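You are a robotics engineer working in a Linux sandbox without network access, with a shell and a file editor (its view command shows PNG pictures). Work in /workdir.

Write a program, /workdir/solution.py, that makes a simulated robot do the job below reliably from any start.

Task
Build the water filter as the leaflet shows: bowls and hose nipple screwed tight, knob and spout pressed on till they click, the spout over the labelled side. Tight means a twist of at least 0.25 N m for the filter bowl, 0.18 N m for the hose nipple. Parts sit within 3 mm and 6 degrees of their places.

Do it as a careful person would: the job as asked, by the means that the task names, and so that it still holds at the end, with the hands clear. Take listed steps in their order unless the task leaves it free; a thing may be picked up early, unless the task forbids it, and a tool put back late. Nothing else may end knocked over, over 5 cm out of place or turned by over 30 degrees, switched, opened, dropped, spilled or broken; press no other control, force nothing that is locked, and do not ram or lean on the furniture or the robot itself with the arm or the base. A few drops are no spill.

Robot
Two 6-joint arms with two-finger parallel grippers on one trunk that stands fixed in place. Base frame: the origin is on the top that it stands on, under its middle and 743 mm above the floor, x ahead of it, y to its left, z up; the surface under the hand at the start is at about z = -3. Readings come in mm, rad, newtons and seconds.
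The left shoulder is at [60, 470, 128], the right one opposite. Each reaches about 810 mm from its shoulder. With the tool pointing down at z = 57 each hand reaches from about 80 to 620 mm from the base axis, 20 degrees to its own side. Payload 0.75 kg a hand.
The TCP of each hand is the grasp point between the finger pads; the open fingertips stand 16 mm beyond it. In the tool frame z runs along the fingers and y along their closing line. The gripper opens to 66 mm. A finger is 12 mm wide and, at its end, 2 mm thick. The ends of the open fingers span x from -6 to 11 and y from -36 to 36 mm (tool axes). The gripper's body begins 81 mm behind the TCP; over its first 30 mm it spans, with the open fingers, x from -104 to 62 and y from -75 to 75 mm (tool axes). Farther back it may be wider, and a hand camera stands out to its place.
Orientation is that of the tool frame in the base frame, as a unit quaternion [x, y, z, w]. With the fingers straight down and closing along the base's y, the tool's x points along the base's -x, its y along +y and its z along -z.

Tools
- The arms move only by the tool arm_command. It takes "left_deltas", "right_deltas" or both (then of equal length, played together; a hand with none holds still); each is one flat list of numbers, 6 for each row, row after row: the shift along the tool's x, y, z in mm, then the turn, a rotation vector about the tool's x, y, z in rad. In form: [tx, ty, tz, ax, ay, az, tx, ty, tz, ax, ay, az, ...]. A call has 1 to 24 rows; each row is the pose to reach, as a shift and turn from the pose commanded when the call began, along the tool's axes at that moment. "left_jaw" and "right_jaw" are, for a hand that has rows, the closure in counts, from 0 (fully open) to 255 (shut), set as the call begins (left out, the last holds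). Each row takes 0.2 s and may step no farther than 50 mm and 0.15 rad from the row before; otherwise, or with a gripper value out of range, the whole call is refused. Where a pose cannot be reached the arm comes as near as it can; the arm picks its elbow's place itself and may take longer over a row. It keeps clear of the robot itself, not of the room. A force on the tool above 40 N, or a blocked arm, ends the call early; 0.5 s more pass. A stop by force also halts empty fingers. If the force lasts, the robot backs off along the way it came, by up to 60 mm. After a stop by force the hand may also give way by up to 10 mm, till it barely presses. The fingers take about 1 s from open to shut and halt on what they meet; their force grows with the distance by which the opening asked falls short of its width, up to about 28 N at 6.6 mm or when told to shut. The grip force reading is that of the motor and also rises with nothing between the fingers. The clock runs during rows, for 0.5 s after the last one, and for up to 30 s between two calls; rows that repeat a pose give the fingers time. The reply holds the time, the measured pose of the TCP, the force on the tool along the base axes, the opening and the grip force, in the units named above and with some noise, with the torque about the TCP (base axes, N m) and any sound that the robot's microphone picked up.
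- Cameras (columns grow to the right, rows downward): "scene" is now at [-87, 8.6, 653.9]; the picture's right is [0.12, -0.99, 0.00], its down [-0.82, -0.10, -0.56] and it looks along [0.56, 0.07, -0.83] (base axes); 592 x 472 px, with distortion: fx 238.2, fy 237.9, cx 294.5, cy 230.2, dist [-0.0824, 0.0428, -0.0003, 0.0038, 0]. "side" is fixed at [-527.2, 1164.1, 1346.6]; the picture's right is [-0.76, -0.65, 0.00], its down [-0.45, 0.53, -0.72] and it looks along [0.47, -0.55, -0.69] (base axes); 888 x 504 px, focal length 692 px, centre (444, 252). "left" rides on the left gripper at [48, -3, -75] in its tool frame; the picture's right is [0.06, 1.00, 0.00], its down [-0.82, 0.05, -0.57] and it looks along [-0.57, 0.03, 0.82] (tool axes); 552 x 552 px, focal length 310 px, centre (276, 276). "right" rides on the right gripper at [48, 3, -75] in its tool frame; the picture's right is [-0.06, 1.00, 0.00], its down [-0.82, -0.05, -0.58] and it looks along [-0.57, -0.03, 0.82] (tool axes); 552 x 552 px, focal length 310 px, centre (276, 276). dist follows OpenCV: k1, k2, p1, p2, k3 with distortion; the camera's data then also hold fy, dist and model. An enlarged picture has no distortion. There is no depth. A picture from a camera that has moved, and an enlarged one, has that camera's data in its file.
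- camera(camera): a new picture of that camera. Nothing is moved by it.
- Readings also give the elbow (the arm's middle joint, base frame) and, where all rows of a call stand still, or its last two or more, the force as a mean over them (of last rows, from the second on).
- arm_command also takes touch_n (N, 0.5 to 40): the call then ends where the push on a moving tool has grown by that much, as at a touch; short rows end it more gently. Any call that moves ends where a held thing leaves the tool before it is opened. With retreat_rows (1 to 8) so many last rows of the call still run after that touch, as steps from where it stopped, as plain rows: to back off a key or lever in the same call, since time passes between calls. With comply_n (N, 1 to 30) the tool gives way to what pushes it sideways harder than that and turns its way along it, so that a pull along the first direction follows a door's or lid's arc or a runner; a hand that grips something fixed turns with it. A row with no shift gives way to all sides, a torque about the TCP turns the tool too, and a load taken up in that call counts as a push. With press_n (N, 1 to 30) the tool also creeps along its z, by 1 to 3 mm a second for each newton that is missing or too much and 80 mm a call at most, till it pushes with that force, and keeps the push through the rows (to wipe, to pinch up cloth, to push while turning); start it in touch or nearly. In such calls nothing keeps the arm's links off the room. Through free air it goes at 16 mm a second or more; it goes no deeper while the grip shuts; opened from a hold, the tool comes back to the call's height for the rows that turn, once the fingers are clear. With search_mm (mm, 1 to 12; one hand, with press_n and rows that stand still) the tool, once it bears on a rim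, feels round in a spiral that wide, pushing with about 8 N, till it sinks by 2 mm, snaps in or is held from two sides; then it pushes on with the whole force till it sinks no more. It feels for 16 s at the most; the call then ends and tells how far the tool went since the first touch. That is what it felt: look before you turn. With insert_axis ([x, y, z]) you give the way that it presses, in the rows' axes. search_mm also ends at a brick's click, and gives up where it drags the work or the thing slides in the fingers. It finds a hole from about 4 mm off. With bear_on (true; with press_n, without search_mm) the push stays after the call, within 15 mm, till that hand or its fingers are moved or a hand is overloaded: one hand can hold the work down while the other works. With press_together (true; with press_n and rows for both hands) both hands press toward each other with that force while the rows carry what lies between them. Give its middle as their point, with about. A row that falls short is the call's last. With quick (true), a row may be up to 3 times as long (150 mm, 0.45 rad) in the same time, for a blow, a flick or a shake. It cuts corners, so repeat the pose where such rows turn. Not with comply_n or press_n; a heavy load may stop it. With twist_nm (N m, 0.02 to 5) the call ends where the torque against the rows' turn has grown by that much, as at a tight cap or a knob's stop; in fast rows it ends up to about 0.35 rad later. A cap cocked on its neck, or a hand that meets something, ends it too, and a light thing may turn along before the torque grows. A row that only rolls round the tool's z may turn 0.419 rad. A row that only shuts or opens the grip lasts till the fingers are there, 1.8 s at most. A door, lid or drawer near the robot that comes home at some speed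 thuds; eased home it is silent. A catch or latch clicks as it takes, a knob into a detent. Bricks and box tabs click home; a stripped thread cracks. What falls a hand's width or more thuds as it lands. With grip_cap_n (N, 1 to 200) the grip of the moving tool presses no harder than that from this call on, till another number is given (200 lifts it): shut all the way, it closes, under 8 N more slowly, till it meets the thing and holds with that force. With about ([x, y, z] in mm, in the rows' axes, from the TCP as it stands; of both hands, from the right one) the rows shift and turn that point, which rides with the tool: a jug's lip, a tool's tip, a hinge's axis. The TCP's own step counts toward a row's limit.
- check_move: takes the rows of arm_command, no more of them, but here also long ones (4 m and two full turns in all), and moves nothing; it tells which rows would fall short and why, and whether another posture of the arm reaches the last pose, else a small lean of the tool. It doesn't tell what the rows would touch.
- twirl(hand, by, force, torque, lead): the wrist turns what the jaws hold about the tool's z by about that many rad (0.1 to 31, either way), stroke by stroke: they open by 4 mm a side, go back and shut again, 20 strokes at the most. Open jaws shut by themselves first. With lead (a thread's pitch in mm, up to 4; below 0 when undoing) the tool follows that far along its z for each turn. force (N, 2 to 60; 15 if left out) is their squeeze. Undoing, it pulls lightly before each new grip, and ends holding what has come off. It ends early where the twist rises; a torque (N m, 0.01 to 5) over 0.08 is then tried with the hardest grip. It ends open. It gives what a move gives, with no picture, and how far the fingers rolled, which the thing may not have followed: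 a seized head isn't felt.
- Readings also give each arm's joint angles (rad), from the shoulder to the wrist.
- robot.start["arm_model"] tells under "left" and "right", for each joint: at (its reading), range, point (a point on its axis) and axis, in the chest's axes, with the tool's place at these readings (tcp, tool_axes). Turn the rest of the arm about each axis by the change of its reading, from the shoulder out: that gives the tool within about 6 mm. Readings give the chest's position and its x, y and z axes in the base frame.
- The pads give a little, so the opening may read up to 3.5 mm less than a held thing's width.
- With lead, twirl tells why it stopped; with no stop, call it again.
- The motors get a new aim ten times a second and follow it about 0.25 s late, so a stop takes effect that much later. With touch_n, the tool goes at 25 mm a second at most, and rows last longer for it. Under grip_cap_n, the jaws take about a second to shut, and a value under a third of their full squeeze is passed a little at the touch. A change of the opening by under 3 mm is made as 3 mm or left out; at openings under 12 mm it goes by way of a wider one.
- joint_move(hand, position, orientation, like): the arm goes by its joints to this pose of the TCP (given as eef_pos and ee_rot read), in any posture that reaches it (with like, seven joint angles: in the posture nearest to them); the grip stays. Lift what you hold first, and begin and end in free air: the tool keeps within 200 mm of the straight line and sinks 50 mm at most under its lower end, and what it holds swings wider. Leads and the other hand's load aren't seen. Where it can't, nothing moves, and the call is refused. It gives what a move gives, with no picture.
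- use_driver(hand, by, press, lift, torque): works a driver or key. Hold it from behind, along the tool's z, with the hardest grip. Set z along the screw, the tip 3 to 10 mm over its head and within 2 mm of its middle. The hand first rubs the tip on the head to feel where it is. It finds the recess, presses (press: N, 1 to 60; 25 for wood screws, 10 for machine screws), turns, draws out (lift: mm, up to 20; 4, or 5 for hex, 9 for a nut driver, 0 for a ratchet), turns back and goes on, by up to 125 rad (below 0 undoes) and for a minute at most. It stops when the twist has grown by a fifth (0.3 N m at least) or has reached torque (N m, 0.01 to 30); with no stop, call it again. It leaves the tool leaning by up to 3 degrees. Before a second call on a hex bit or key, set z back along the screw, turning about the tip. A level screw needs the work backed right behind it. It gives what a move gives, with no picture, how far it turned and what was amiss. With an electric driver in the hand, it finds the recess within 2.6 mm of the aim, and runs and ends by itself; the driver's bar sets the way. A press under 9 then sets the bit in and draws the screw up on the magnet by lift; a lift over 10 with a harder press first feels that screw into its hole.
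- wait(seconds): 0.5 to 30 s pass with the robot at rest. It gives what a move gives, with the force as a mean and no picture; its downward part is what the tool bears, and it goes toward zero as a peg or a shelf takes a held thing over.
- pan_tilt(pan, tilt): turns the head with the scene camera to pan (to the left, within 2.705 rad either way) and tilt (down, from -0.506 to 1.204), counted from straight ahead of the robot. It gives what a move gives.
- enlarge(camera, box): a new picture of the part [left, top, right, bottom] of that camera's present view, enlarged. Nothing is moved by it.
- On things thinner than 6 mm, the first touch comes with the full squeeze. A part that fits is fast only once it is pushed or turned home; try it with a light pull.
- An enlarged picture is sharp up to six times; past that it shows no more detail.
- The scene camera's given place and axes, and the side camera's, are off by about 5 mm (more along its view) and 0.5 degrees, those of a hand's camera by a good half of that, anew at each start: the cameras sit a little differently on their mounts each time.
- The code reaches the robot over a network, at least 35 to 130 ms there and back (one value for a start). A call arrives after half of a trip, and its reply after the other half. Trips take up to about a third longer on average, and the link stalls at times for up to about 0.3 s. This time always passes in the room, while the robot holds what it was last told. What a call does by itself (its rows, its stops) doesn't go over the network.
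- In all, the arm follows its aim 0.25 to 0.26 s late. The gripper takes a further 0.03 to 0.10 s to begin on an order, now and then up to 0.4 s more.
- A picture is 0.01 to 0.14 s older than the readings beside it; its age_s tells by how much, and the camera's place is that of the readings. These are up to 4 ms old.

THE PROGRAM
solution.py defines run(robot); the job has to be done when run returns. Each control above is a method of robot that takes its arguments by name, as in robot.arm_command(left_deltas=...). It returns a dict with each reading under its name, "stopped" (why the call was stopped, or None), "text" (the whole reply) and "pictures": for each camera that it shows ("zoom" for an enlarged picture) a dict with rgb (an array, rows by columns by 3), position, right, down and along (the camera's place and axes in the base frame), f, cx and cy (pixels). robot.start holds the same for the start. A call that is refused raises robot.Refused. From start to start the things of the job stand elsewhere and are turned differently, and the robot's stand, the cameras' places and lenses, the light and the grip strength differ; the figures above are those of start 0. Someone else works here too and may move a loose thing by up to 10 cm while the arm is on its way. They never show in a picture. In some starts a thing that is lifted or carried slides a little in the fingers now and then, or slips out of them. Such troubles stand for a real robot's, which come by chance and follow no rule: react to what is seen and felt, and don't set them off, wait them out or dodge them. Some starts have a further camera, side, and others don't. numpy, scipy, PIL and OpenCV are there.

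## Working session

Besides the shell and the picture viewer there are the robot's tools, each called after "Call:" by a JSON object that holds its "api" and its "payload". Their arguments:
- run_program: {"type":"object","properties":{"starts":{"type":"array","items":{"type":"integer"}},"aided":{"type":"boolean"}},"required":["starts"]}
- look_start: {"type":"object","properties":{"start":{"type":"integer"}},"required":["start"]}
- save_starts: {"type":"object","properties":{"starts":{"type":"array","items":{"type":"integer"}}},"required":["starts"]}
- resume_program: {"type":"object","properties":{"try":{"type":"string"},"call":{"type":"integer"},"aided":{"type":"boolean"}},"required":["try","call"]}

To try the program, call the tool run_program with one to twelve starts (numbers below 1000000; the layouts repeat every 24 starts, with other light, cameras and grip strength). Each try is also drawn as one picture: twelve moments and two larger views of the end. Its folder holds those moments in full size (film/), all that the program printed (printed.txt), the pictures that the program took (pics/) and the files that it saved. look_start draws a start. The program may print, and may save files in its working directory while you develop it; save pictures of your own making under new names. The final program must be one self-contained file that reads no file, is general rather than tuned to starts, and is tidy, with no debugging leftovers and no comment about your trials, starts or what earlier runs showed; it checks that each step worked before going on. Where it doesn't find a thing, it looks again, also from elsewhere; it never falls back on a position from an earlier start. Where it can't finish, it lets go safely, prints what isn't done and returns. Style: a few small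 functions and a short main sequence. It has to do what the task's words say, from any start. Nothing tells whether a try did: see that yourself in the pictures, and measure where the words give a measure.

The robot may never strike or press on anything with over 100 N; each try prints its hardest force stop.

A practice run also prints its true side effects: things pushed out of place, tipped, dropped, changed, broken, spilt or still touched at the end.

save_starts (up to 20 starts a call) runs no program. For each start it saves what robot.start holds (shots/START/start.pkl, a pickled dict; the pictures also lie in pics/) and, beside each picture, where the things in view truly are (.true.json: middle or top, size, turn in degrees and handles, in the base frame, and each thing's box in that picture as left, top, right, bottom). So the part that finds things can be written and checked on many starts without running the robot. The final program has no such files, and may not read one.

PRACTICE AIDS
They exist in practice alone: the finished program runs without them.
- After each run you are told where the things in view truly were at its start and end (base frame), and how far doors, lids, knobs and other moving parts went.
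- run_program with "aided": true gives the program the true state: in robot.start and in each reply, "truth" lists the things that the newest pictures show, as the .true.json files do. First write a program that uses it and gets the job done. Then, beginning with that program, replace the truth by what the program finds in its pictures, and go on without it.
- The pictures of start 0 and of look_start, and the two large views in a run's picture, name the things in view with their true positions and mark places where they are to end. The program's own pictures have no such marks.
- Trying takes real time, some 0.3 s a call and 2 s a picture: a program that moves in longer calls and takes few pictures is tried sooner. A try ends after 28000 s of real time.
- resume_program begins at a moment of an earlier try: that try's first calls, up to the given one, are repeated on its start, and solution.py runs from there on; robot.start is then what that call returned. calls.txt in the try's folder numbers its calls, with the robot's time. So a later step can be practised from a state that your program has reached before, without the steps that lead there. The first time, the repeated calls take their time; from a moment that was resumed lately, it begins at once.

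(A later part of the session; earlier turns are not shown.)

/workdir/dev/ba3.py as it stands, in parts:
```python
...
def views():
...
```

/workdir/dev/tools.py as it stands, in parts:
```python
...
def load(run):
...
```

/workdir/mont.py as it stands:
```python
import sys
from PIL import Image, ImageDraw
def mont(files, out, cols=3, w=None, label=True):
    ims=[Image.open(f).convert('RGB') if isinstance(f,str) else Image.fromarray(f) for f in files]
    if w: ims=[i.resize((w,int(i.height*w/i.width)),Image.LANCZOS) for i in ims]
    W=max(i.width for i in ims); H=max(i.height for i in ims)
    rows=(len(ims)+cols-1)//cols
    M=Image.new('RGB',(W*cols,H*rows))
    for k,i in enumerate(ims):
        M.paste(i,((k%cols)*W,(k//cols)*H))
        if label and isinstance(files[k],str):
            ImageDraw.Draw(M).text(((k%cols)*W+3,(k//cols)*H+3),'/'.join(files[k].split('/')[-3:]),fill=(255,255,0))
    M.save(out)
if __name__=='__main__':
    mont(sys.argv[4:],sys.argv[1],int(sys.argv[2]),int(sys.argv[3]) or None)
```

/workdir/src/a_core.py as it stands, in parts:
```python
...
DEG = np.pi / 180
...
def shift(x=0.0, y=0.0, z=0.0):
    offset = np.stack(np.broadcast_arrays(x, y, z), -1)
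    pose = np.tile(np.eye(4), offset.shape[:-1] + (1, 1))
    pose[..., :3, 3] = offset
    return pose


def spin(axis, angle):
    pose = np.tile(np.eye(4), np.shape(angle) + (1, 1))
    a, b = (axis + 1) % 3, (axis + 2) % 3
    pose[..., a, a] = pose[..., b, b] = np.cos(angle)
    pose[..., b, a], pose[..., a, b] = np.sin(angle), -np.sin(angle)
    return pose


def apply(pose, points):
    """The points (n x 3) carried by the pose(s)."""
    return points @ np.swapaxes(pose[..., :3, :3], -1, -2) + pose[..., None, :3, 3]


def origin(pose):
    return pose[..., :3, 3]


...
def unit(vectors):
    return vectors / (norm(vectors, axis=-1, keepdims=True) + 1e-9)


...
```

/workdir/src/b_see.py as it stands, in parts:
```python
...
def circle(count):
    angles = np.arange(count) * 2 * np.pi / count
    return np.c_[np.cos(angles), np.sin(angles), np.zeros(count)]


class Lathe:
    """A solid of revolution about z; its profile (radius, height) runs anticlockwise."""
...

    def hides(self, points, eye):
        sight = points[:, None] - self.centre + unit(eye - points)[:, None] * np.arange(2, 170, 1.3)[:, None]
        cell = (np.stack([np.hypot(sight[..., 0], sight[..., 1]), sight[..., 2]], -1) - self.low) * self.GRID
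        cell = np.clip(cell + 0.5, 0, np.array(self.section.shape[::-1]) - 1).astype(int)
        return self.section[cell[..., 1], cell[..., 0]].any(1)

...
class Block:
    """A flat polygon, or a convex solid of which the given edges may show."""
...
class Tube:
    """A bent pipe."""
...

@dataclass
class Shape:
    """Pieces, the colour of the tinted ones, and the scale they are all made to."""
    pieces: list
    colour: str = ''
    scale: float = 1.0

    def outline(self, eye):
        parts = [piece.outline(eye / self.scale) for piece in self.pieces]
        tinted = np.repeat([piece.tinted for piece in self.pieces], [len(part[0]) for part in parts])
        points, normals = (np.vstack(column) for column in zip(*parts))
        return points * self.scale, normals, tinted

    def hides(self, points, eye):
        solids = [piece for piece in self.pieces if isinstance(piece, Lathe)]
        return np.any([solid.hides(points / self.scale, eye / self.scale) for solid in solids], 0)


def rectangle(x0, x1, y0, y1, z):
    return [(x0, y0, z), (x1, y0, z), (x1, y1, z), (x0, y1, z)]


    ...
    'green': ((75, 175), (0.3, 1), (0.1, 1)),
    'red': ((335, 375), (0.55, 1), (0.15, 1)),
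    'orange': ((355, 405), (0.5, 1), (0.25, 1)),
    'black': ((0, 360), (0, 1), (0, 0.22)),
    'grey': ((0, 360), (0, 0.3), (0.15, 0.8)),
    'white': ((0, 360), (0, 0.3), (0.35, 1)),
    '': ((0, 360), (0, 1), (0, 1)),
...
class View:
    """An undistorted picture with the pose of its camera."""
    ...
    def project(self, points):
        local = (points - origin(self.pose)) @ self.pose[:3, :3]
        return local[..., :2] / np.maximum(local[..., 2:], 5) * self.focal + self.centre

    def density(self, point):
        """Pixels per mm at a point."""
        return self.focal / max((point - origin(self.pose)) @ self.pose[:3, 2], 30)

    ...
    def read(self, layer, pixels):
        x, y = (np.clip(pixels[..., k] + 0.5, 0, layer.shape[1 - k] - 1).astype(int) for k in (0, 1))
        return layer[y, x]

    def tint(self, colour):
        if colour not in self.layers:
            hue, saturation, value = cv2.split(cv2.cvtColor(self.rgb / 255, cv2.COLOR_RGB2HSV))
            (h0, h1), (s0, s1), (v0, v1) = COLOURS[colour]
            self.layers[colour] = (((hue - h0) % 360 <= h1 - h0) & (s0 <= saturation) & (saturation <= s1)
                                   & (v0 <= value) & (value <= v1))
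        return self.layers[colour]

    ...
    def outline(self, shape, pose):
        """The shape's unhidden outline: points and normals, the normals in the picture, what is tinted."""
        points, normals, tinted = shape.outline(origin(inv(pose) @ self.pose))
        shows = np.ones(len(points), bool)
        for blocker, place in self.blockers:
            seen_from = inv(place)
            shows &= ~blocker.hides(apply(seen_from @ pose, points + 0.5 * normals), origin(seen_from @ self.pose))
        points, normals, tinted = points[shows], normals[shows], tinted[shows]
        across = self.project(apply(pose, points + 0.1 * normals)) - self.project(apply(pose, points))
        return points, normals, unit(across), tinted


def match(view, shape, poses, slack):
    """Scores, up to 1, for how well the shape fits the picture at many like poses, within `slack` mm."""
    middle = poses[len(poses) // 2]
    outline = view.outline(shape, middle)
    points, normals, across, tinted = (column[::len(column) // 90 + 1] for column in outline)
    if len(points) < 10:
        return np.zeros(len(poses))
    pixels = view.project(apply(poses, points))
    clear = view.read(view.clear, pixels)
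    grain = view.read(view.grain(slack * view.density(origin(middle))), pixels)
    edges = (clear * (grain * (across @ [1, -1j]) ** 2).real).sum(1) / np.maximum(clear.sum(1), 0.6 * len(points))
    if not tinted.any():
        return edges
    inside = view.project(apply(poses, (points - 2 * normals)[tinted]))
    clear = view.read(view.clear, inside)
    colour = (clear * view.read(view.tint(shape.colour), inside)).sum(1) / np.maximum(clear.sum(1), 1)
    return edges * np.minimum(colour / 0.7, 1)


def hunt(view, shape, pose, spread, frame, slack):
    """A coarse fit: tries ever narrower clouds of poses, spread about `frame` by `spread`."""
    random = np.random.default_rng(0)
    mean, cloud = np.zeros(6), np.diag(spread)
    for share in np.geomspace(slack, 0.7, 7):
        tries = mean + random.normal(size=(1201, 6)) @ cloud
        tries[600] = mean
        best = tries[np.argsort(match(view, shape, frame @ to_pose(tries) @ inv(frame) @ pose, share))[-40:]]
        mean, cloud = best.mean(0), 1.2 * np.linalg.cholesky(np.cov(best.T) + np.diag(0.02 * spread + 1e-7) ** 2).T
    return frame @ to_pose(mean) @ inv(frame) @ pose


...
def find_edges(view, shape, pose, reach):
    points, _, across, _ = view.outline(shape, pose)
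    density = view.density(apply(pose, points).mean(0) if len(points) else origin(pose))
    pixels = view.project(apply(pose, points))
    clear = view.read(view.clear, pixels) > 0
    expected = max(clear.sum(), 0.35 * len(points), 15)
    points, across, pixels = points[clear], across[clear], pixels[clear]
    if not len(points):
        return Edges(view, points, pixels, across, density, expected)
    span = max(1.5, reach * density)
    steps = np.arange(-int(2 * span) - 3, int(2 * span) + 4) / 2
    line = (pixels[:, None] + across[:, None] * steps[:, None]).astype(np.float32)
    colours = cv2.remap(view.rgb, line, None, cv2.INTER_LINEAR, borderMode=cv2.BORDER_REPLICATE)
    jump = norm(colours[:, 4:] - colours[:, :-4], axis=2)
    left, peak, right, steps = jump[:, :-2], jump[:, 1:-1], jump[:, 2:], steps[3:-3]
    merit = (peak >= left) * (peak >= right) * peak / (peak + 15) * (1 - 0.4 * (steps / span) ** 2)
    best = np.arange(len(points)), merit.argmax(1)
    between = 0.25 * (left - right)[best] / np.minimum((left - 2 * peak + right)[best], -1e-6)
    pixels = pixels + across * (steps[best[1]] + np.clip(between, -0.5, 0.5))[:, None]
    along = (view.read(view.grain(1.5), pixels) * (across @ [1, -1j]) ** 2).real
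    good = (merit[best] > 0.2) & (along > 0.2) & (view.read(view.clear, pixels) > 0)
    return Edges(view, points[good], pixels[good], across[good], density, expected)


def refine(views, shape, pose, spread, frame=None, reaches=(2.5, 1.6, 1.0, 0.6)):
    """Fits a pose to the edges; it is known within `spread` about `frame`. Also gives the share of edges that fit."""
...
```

View /workdir/tmp/m.png

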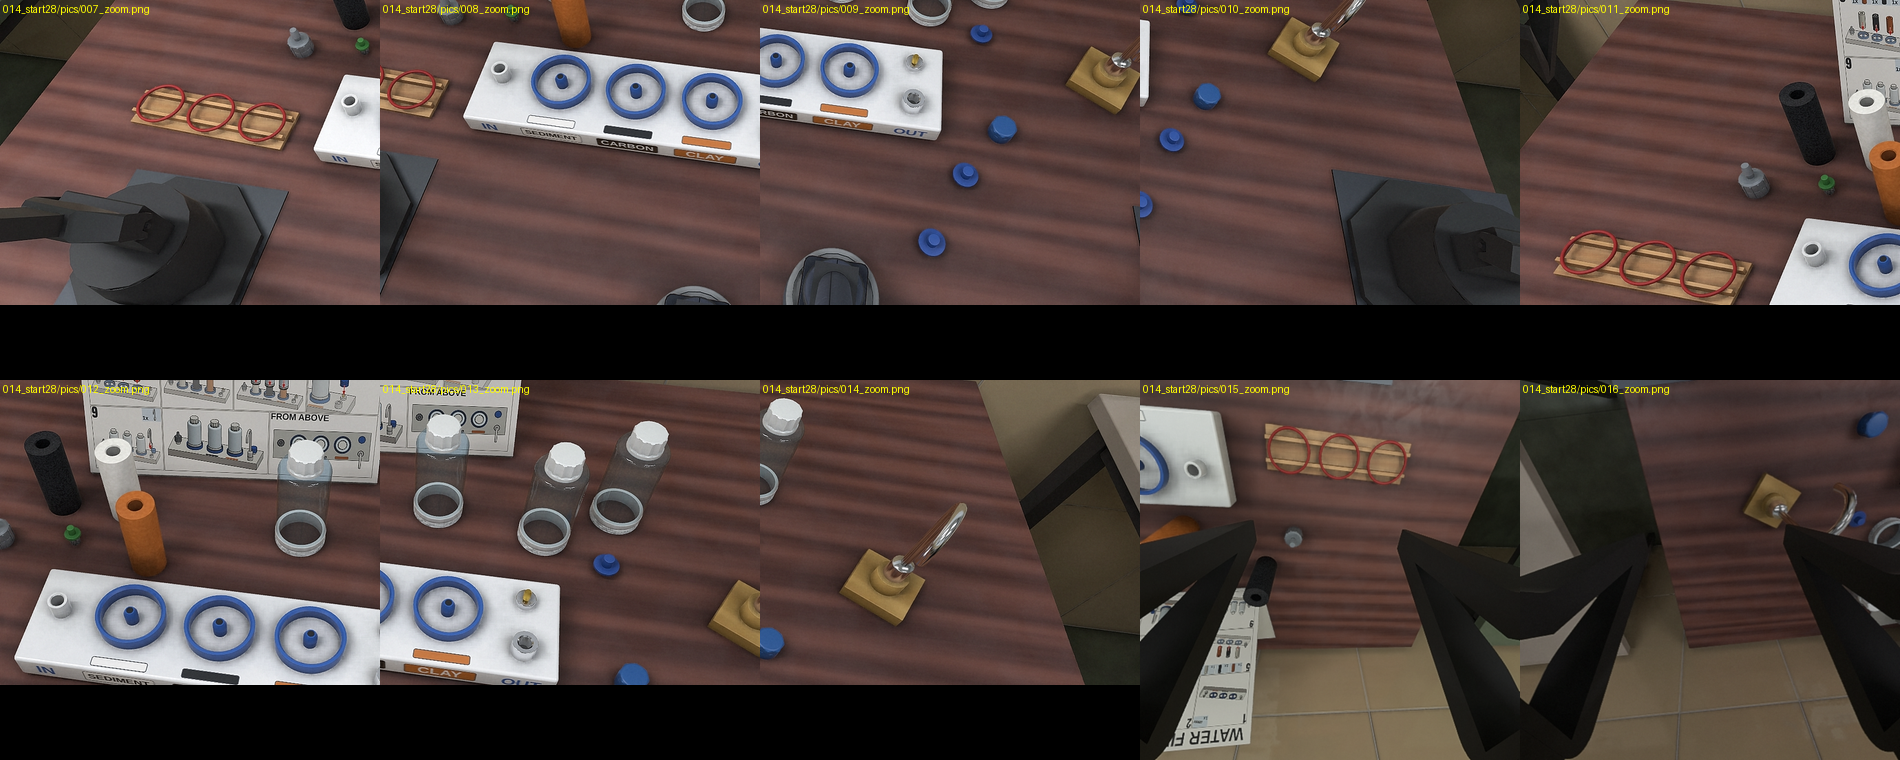

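```bash
cd /workdir; python3 - <<'E'
s=open('src/b_see.py').read()
s=s.replace('''        sight = points[:, None] - self.centre + unit(eye - points)[:, None] * np.arange(2, 170, 1.3)[:, None]
''','''        middle = self.centre + [0, 0, self.profile[:, 1].mean()]
        size, way = norm(self.profile - [0, self.profile[:, 1].mean()], axis=1).max(), unit(eye - points)
        steps = np.maximum(((middle - points) * way).sum(1)[:, None] + np.arange(-size, size, 1.3), 2)
        sight = points[:, None] - self.centre + way[:, None] * steps[..., None]
''')
a=s.index('@dataclass\nclass Shape'); b=s.index('    def hides(self, points, eye):\n        solids')
s=s[:a]+'''class Shape:
    """Pieces made to a scale; its core is some points inside the pieces that have its colour."""

    def __init__(self, pieces, colour='', scale=1.0):
        self.pieces, self.colour, self.scale = pieces, colour, scale
        rims = [piece.outline(np.array([x, 0, 400])) for piece in pieces if piece.tinted for x in (-250, 250)]
        core = np.vstack([points - 1.8 * normals for points, normals in rims] or [np.zeros(3)])
        self.core = scale * core[::len(core) // 30 + 1]

    def outline(self, eye):
        points, normals = zip(*(piece.outline(eye / self.scale) for piece in self.pieces))
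        return np.vstack(points) * self.scale, np.vstack(normals)

'''+s[b:]
s=s.replace('''        """The shape's unhidden outline: points and normals, the normals in the picture, what is tinted."""
        points, normals, tinted = shape''','''        """The points of the shape's unhidden outline, and its normals in the picture."""
        points, normals = shape''')
s=s.replace('''        points, normals, tinted = points[shows], normals[shows], tinted[shows]
''','''        points, normals = points[shows], normals[shows]
''').replace("return points, normals, unit(across), tinted","return points, unit(across)").replace("points, _, across, _ = view.outline","points, across = view.outline")
a=s.index('def match('); b=s.index('def hunt(')
s=s[:a]+'''def colour_match(view, shape, poses):
    """Scores, up to 1, for how much of the shape has its colour at each pose."""
    pixels = view.project(apply(poses, shape.core))
    clear = view.read(view.clear, pixels)
    share = (clear * view.read(view.tint(shape.colour), pixels)).sum(-1) / np.maximum(clear.sum(-1), 0.4 * len(shape.core))
    return np.minimum(share / 0.7, 1) if shape.colour else np.ones_like(share)


def match(view, shape, poses, slack):
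    """Scores, up to 1, for how well the shape fits the picture at many like poses, within `slack` mm."""
    middle = poses[len(poses) // 2]
    points, across = (column[::len(column) // 90 + 1] for column in view.outline(shape, middle))
    pixels = view.project(apply(poses, points))
    clear = view.read(view.clear, pixels)
    grain = view.read(view.grain(slack * view.density(origin(middle))), pixels)
    agreement = (clear * (grain * (across @ [1, -1j]) ** 2).real).sum(1)
    return agreement / np.maximum(clear.sum(1), max(0.7 * len(points), 10)) * colour_match(view, shape, poses)


def search(view, shape, level, area, count):
    """The best `count` places for the upright shape on a level, within an area (x0, x1, y0, y1)."""
    grid = np.mgrid[area[0]:area[1]:3.0, area[2]:area[3]:3.0].reshape(2, -1).T
    poses = shift(*grid.T, level)
    shows = view.read(view.clear, view.project(origin(poses) + shape.core.mean(0))) > 0
    shows[shows] = colour_match(view, shape, poses[shows]) > 0.5
    poses, blocks = poses[shows], grid[shows] // 45 @ [1000, 1]
    found = []
    for block in np.unique(blocks):
        scores = match(view, shape, poses[blocks == block], 1.5)
        found.append((scores.max(), poses[blocks == block][scores.argmax()]))
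    return [pose for score, pose in apart(found)[:count] if score > 0.15]


def apart(found, gap=25):
    """The (score, pose, ...) entries, best first, without those that lie close to a better one."""
    kept = []
    for entry in sorted(found, key=lambda entry: -entry[0]):
        if all(norm(origin(entry[1] - other[1])[:2]) > gap for other in kept):
            kept.append(entry)
    return kept


'''+s[b:]
open('src/b_see.py','w').write(s)
E
cat > dev/t_survey.py <<'E'
import pickle,sys,time,glob
for f in ('a_core','b_see','c_parts'): exec(open(f'/workdir/src/{f}.py').read())
np.set_printoptions(precision=2,suppress=True,linewidth=200)
def camera_pose(p):
    C=shift(*p['position']); C[:3,:3]=Rotation.from_matrix(np.c_[p['right'],p['down'],p['along']]).as_matrix(); return C
K={'sieve':('sieve','green',1),'nipple':('nipple','grey',1),'seal':('seal','red',3),'sediment':('cartridge','white',1),'carbon':('cartridge','black',1),'clay':('cartridge','orange',1),'plug':('plug','blue',3),'bowl':('bowl','white',3),'knob':('knob','blue',1)}
AREA=(50,580,-620,700)
def find_head(views):
    ring=Shape(PIECES['socket'],'blue',.96)
    found=apart([(match(v,ring,p[None],1.5)[0],p) for v in views for p in search(v,ring,34,(150,450,-350,400),5)],50)[:6]
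    a,b,c=min(itertools.permutations([origin(p) for s,p in found],3),key=lambda t:norm(t[0]+t[2]-2*t[1])+abs(norm(t[0]-t[2])-194)/2+50*(t[0][1]<t[2][1]))
    scale=norm(a-c)/202; pose=shift(*(a+b+c)/3)@spin(Z,np.arctan2(*(a-c)[1::-1])-np.pi/2)
    V=[v for v in views if v.read(v.clear,v.project(b))]
    pose,q=refine(V,Shape(PIECES['head'],'blue',scale),pose,np.array([5,5,8,.005,.005,.03]),reaches=(5,3,2,1.2,1))
    eye=origin(views[0].pose); k=(-4-eye[2])/(pose[2,3]-HEAD_HEIGHT*scale-eye[2]); scale*=k
    return shift(*eye+k*(origin(pose)-eye))@spin(Z,np.arctan2(pose[1,0],pose[0,0])),scale,q
if __name__=='__main__':
  for n in map(int,sys.argv[1:]):
    D=pickle.load(open(f'/workdir/runs/014_start{n}/tiles.pkl','rb')); V=[View(p,camera_pose(p)) for p,t in D[:8]]; t0=time.time()
    truth={(t['name'],tuple(t['centre'])) for p,T in D for t in T}
    H,scale,q=find_head(V); table=H[2,3]-HEAD_HEIGHT*scale; out=f'{n} head {origin(H)} s{scale:.3f} q{q:.2f} |'
    for name,(pc,col,cnt) in K.items():
        S=Shape(PIECES[pc],col,scale); F=[]
        for v in V:
            for p in search(v,S,table+(16.8 if name=='seal' else 0),AREA,cnt+2):
                p,q=refine([v],S,p,np.array([3,3,1,.005,.005,0]),reaches=(2.5,1.5,1)); F.append((q*match(v,S,p[None],.7)[0],p,q))
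        F=apart(F); T=np.array([c[:2] for nm,c in truth if name in nm]); ok=[len(T) and norm(T-origin(f[1])[:2],axis=1).min()<16 for f in F]
        good=[f[0] for f,o in zip(F,ok) if o]; bad=[f for f,o in zip(F,ok) if not o]
        out+=f' {name[:4]} {len(good)}:{min(good,default=0):.2f}/{bad[0][0] if bad else 0:.2f}'+('%s'%origin(bad[0][1])[:2].round() if bad and bad[0][0]>.6*min(good,default=0) else '')
    print(out,'%.0fs'%(time.time()-t0),flush=True)
E
export OMP_NUM_THREADS=1; (python3 dev/t_survey.py 24 25 26 27 28 29 > tmp/o1 2>&1 & python3 dev/t_survey.py 30 31 32 33 34 35 > tmp/o2 2>&1; wait); cat tmp/o1 tmp/o2
```

```text
24 head [292.77 109.76  35.08] s0.994 q0.93 | siev 1:0.48/0.00 nipp 1:0.45/0.17 seal 3:0.62/0.00 sedi 1:0.87/0.29 carb 1:0.87/0.14 clay 1:0.76/0.13 plug 3:0.59/0.23 bowl 3:0.85/0.23 knob 1:0.89/0.36 8s
25 head [294.33  22.37  33.93] s0.965 q0.94 | siev 0:0.00/0.56[351. 328.] nipp 0:0.00/0.50[475. 297.] seal 0:0.00/0.74[198. 393.] sedi 0:0.00/0.94[458. 210.] carb 0:0.00/0.86[448. 363.] clay 0:0.00/0.84[449. 103.] plug 3:0.56/0.28 bowl 2:0.82/0.47 knob 1:0.84/0.45 6s
26 head [276.97 -82.28  31.94] s0.914 q0.94 | siev 1:0.53/0.00 nipp 1:0.51/0.25 seal 3:0.70/0.00 sedi 1:0.77/0.19 carb 1:0.86/0.10 clay 1:0.76/0.19 plug 3:0.53/0.14 bowl 3:0.84/0.21 knob 1:0.85/0.32 7s
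27 head [279.91  99.8   34.35] s0.976 q0.93 | siev 1:0.52/0.00 nipp 1:0.59/0.23 seal 3:0.60/0.00 sedi 1:0.75/0.27 carb 1:0.90/0.07 clay 1:0.70/0.20 plug 3:0.63/0.29 bowl 3:0.84/0.23 knob 1:0.89/0.53 8s
28 head [287.87 120.67  36.4 ] s1.028 q0.92 | siev 1:0.57/0.00 nipp 1:0.57/0.14 seal 3:0.58/0.00 sedi 1:0.58/0.13 carb 1:0.82/0.09 clay 1:0.84/0.05 plug 3:0.61/0.30 bowl 3:0.78/0.20 knob 1:0.87/0.43 7s
29 head [271.64 163.58  32.08] s0.918 q0.94 | siev 1:0.53/0.00 nipp 1:0.52/0.18 seal 3:0.61/0.00 sedi 2:0.13/0.21[536. -23.] carb 1:0.85/0.13 clay 1:0.75/0.15 plug 3:0.65/0.30 bowl 3:0.44/0.19 knob 1:0.89/0.54[150.  31.] 9s
30 head [299.44 140.87  32.58] s0.931 q0.94 | siev 1:0.50/0.00 nipp 1:0.56/0.23 seal 3:0.46/0.00 sedi 1:0.95/0.25 carb 0:0.00/0.84[481. 458.] clay 1:0.82/0.11 plug 3:0.60/0.29 bowl 3:0.78/0.17 knob 1:0.91/0.43 8s
31 head [305.94 119.59  33.14] s0.945 q0.94 | siev 1:0.54/0.00 nipp 1:0.44/0.13 seal 3:0.67/0.00 sedi 1:0.96/0.26 carb 1:0.82/0.17 clay 1:0.81/0.13 plug 3:0.61/0.27 bowl 3:0.82/0.26 knob 1:0.86/0.44 7s
32 head [268.21 160.75  31.57] s0.905 q0.95 | siev 1:0.53/0.00 nipp 1:0.40/0.25[506. 393.] seal 3:0.69/0.00 sedi 1:0.83/0.15 carb 1:0.82/0.12 clay 1:0.68/0.19 plug 3:0.66/0.33 bowl 3:0.84/0.19 knob 1:0.86/0.45 8s
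33 head [270.36 -44.31  31.34] s0.899 q0.95 | siev 1:0.58/0.00 nipp 1:0.56/0.20 seal 3:0.65/0.00 sedi 1:0.93/0.20 carb 1:0.89/0.15 clay 1:0.81/0.13 plug 3:0.58/0.25 bowl 3:0.78/0.18 knob 1:0.65/0.39[ 191. -235.] 8s
34 head [305.25  88.74  34.85] s0.989 q0.93 | siev 1:0.51/0.00 nipp 1:0.55/0.12 seal 3:0.64/0.15 sedi 1:0.95/0.15 carb 1:0.43/0.07 clay 1:0.86/0.17 plug 3:0.58/0.25 bowl 3:0.84/0.24 knob 1:0.81/0.53[137. -58.] 9s
35 head [280.09 175.11  32.14] s0.919 q0.93 | siev 1:0.54/0.00 nipp 1:0.55/0.19 seal 3:0.58/0.00 sedi 1:0.95/0.14 carb 1:0.89/0.11 clay 1:0.74/0.15 plug 3:0.67/0.30 bowl 3:0.82/0.23 knob 1:0.93/0.60[120. -36.] 8s
```

```bash
cd /workdir; python3 mont.py tmp/m.png 4 480 runs/014_start29/pics/011_zoom.png runs/014_start29/pics/012_zoom.png runs/014_start34/pics/011_zoom.png runs/014_start{24,26,30,33,35}/pics/014_zoom.png
```

```text
(no output)
```

View /workdir/tmp/m.png

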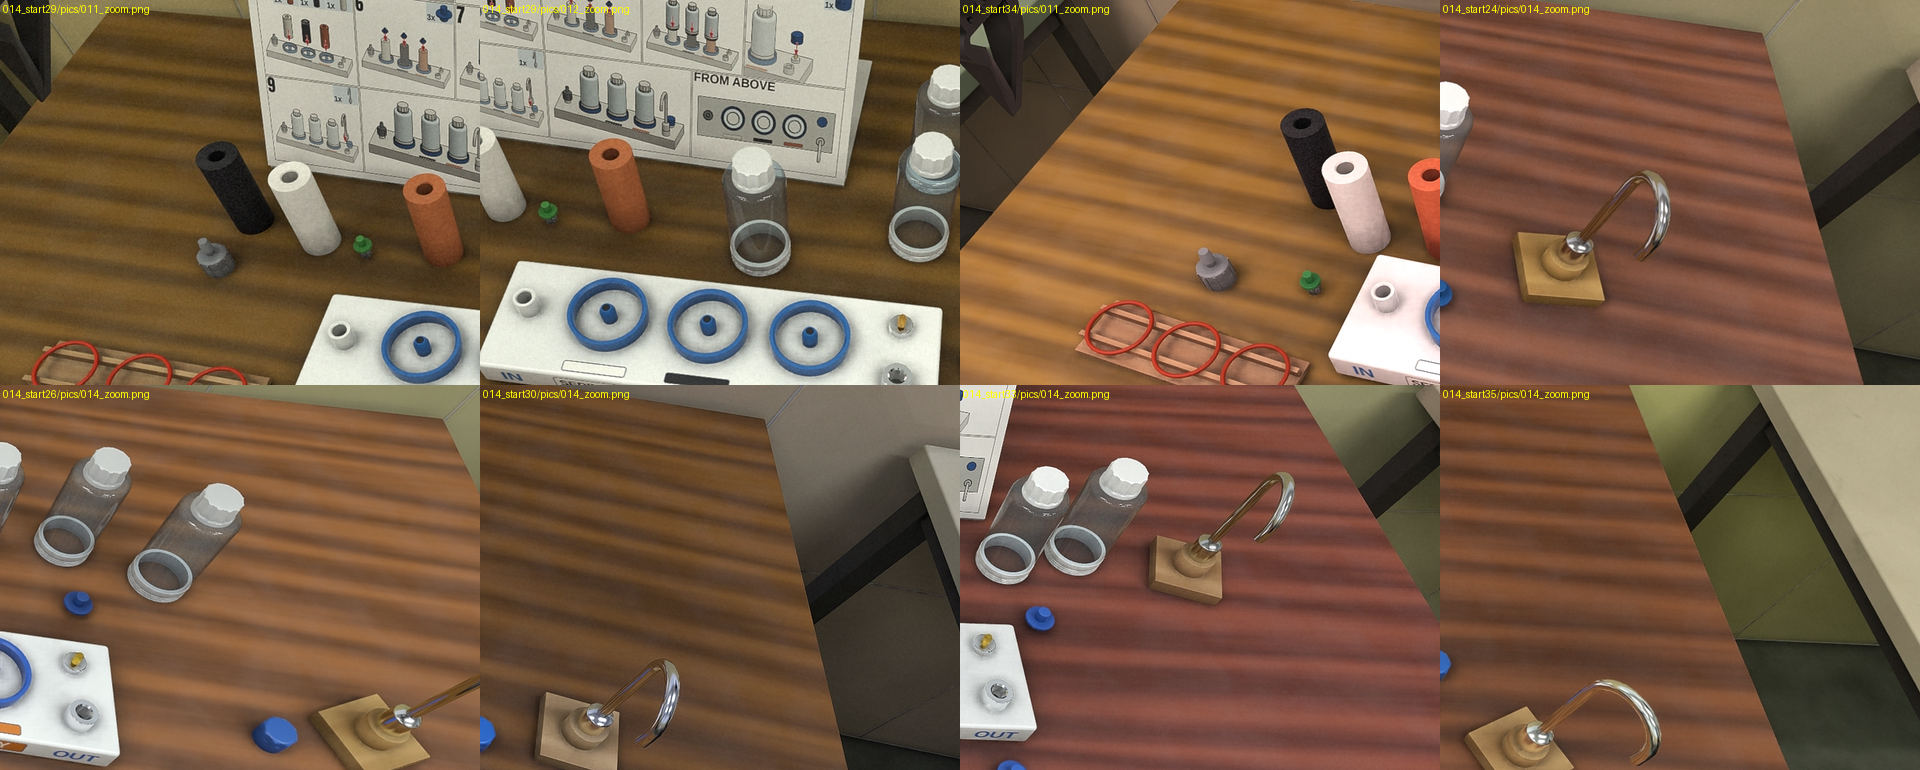

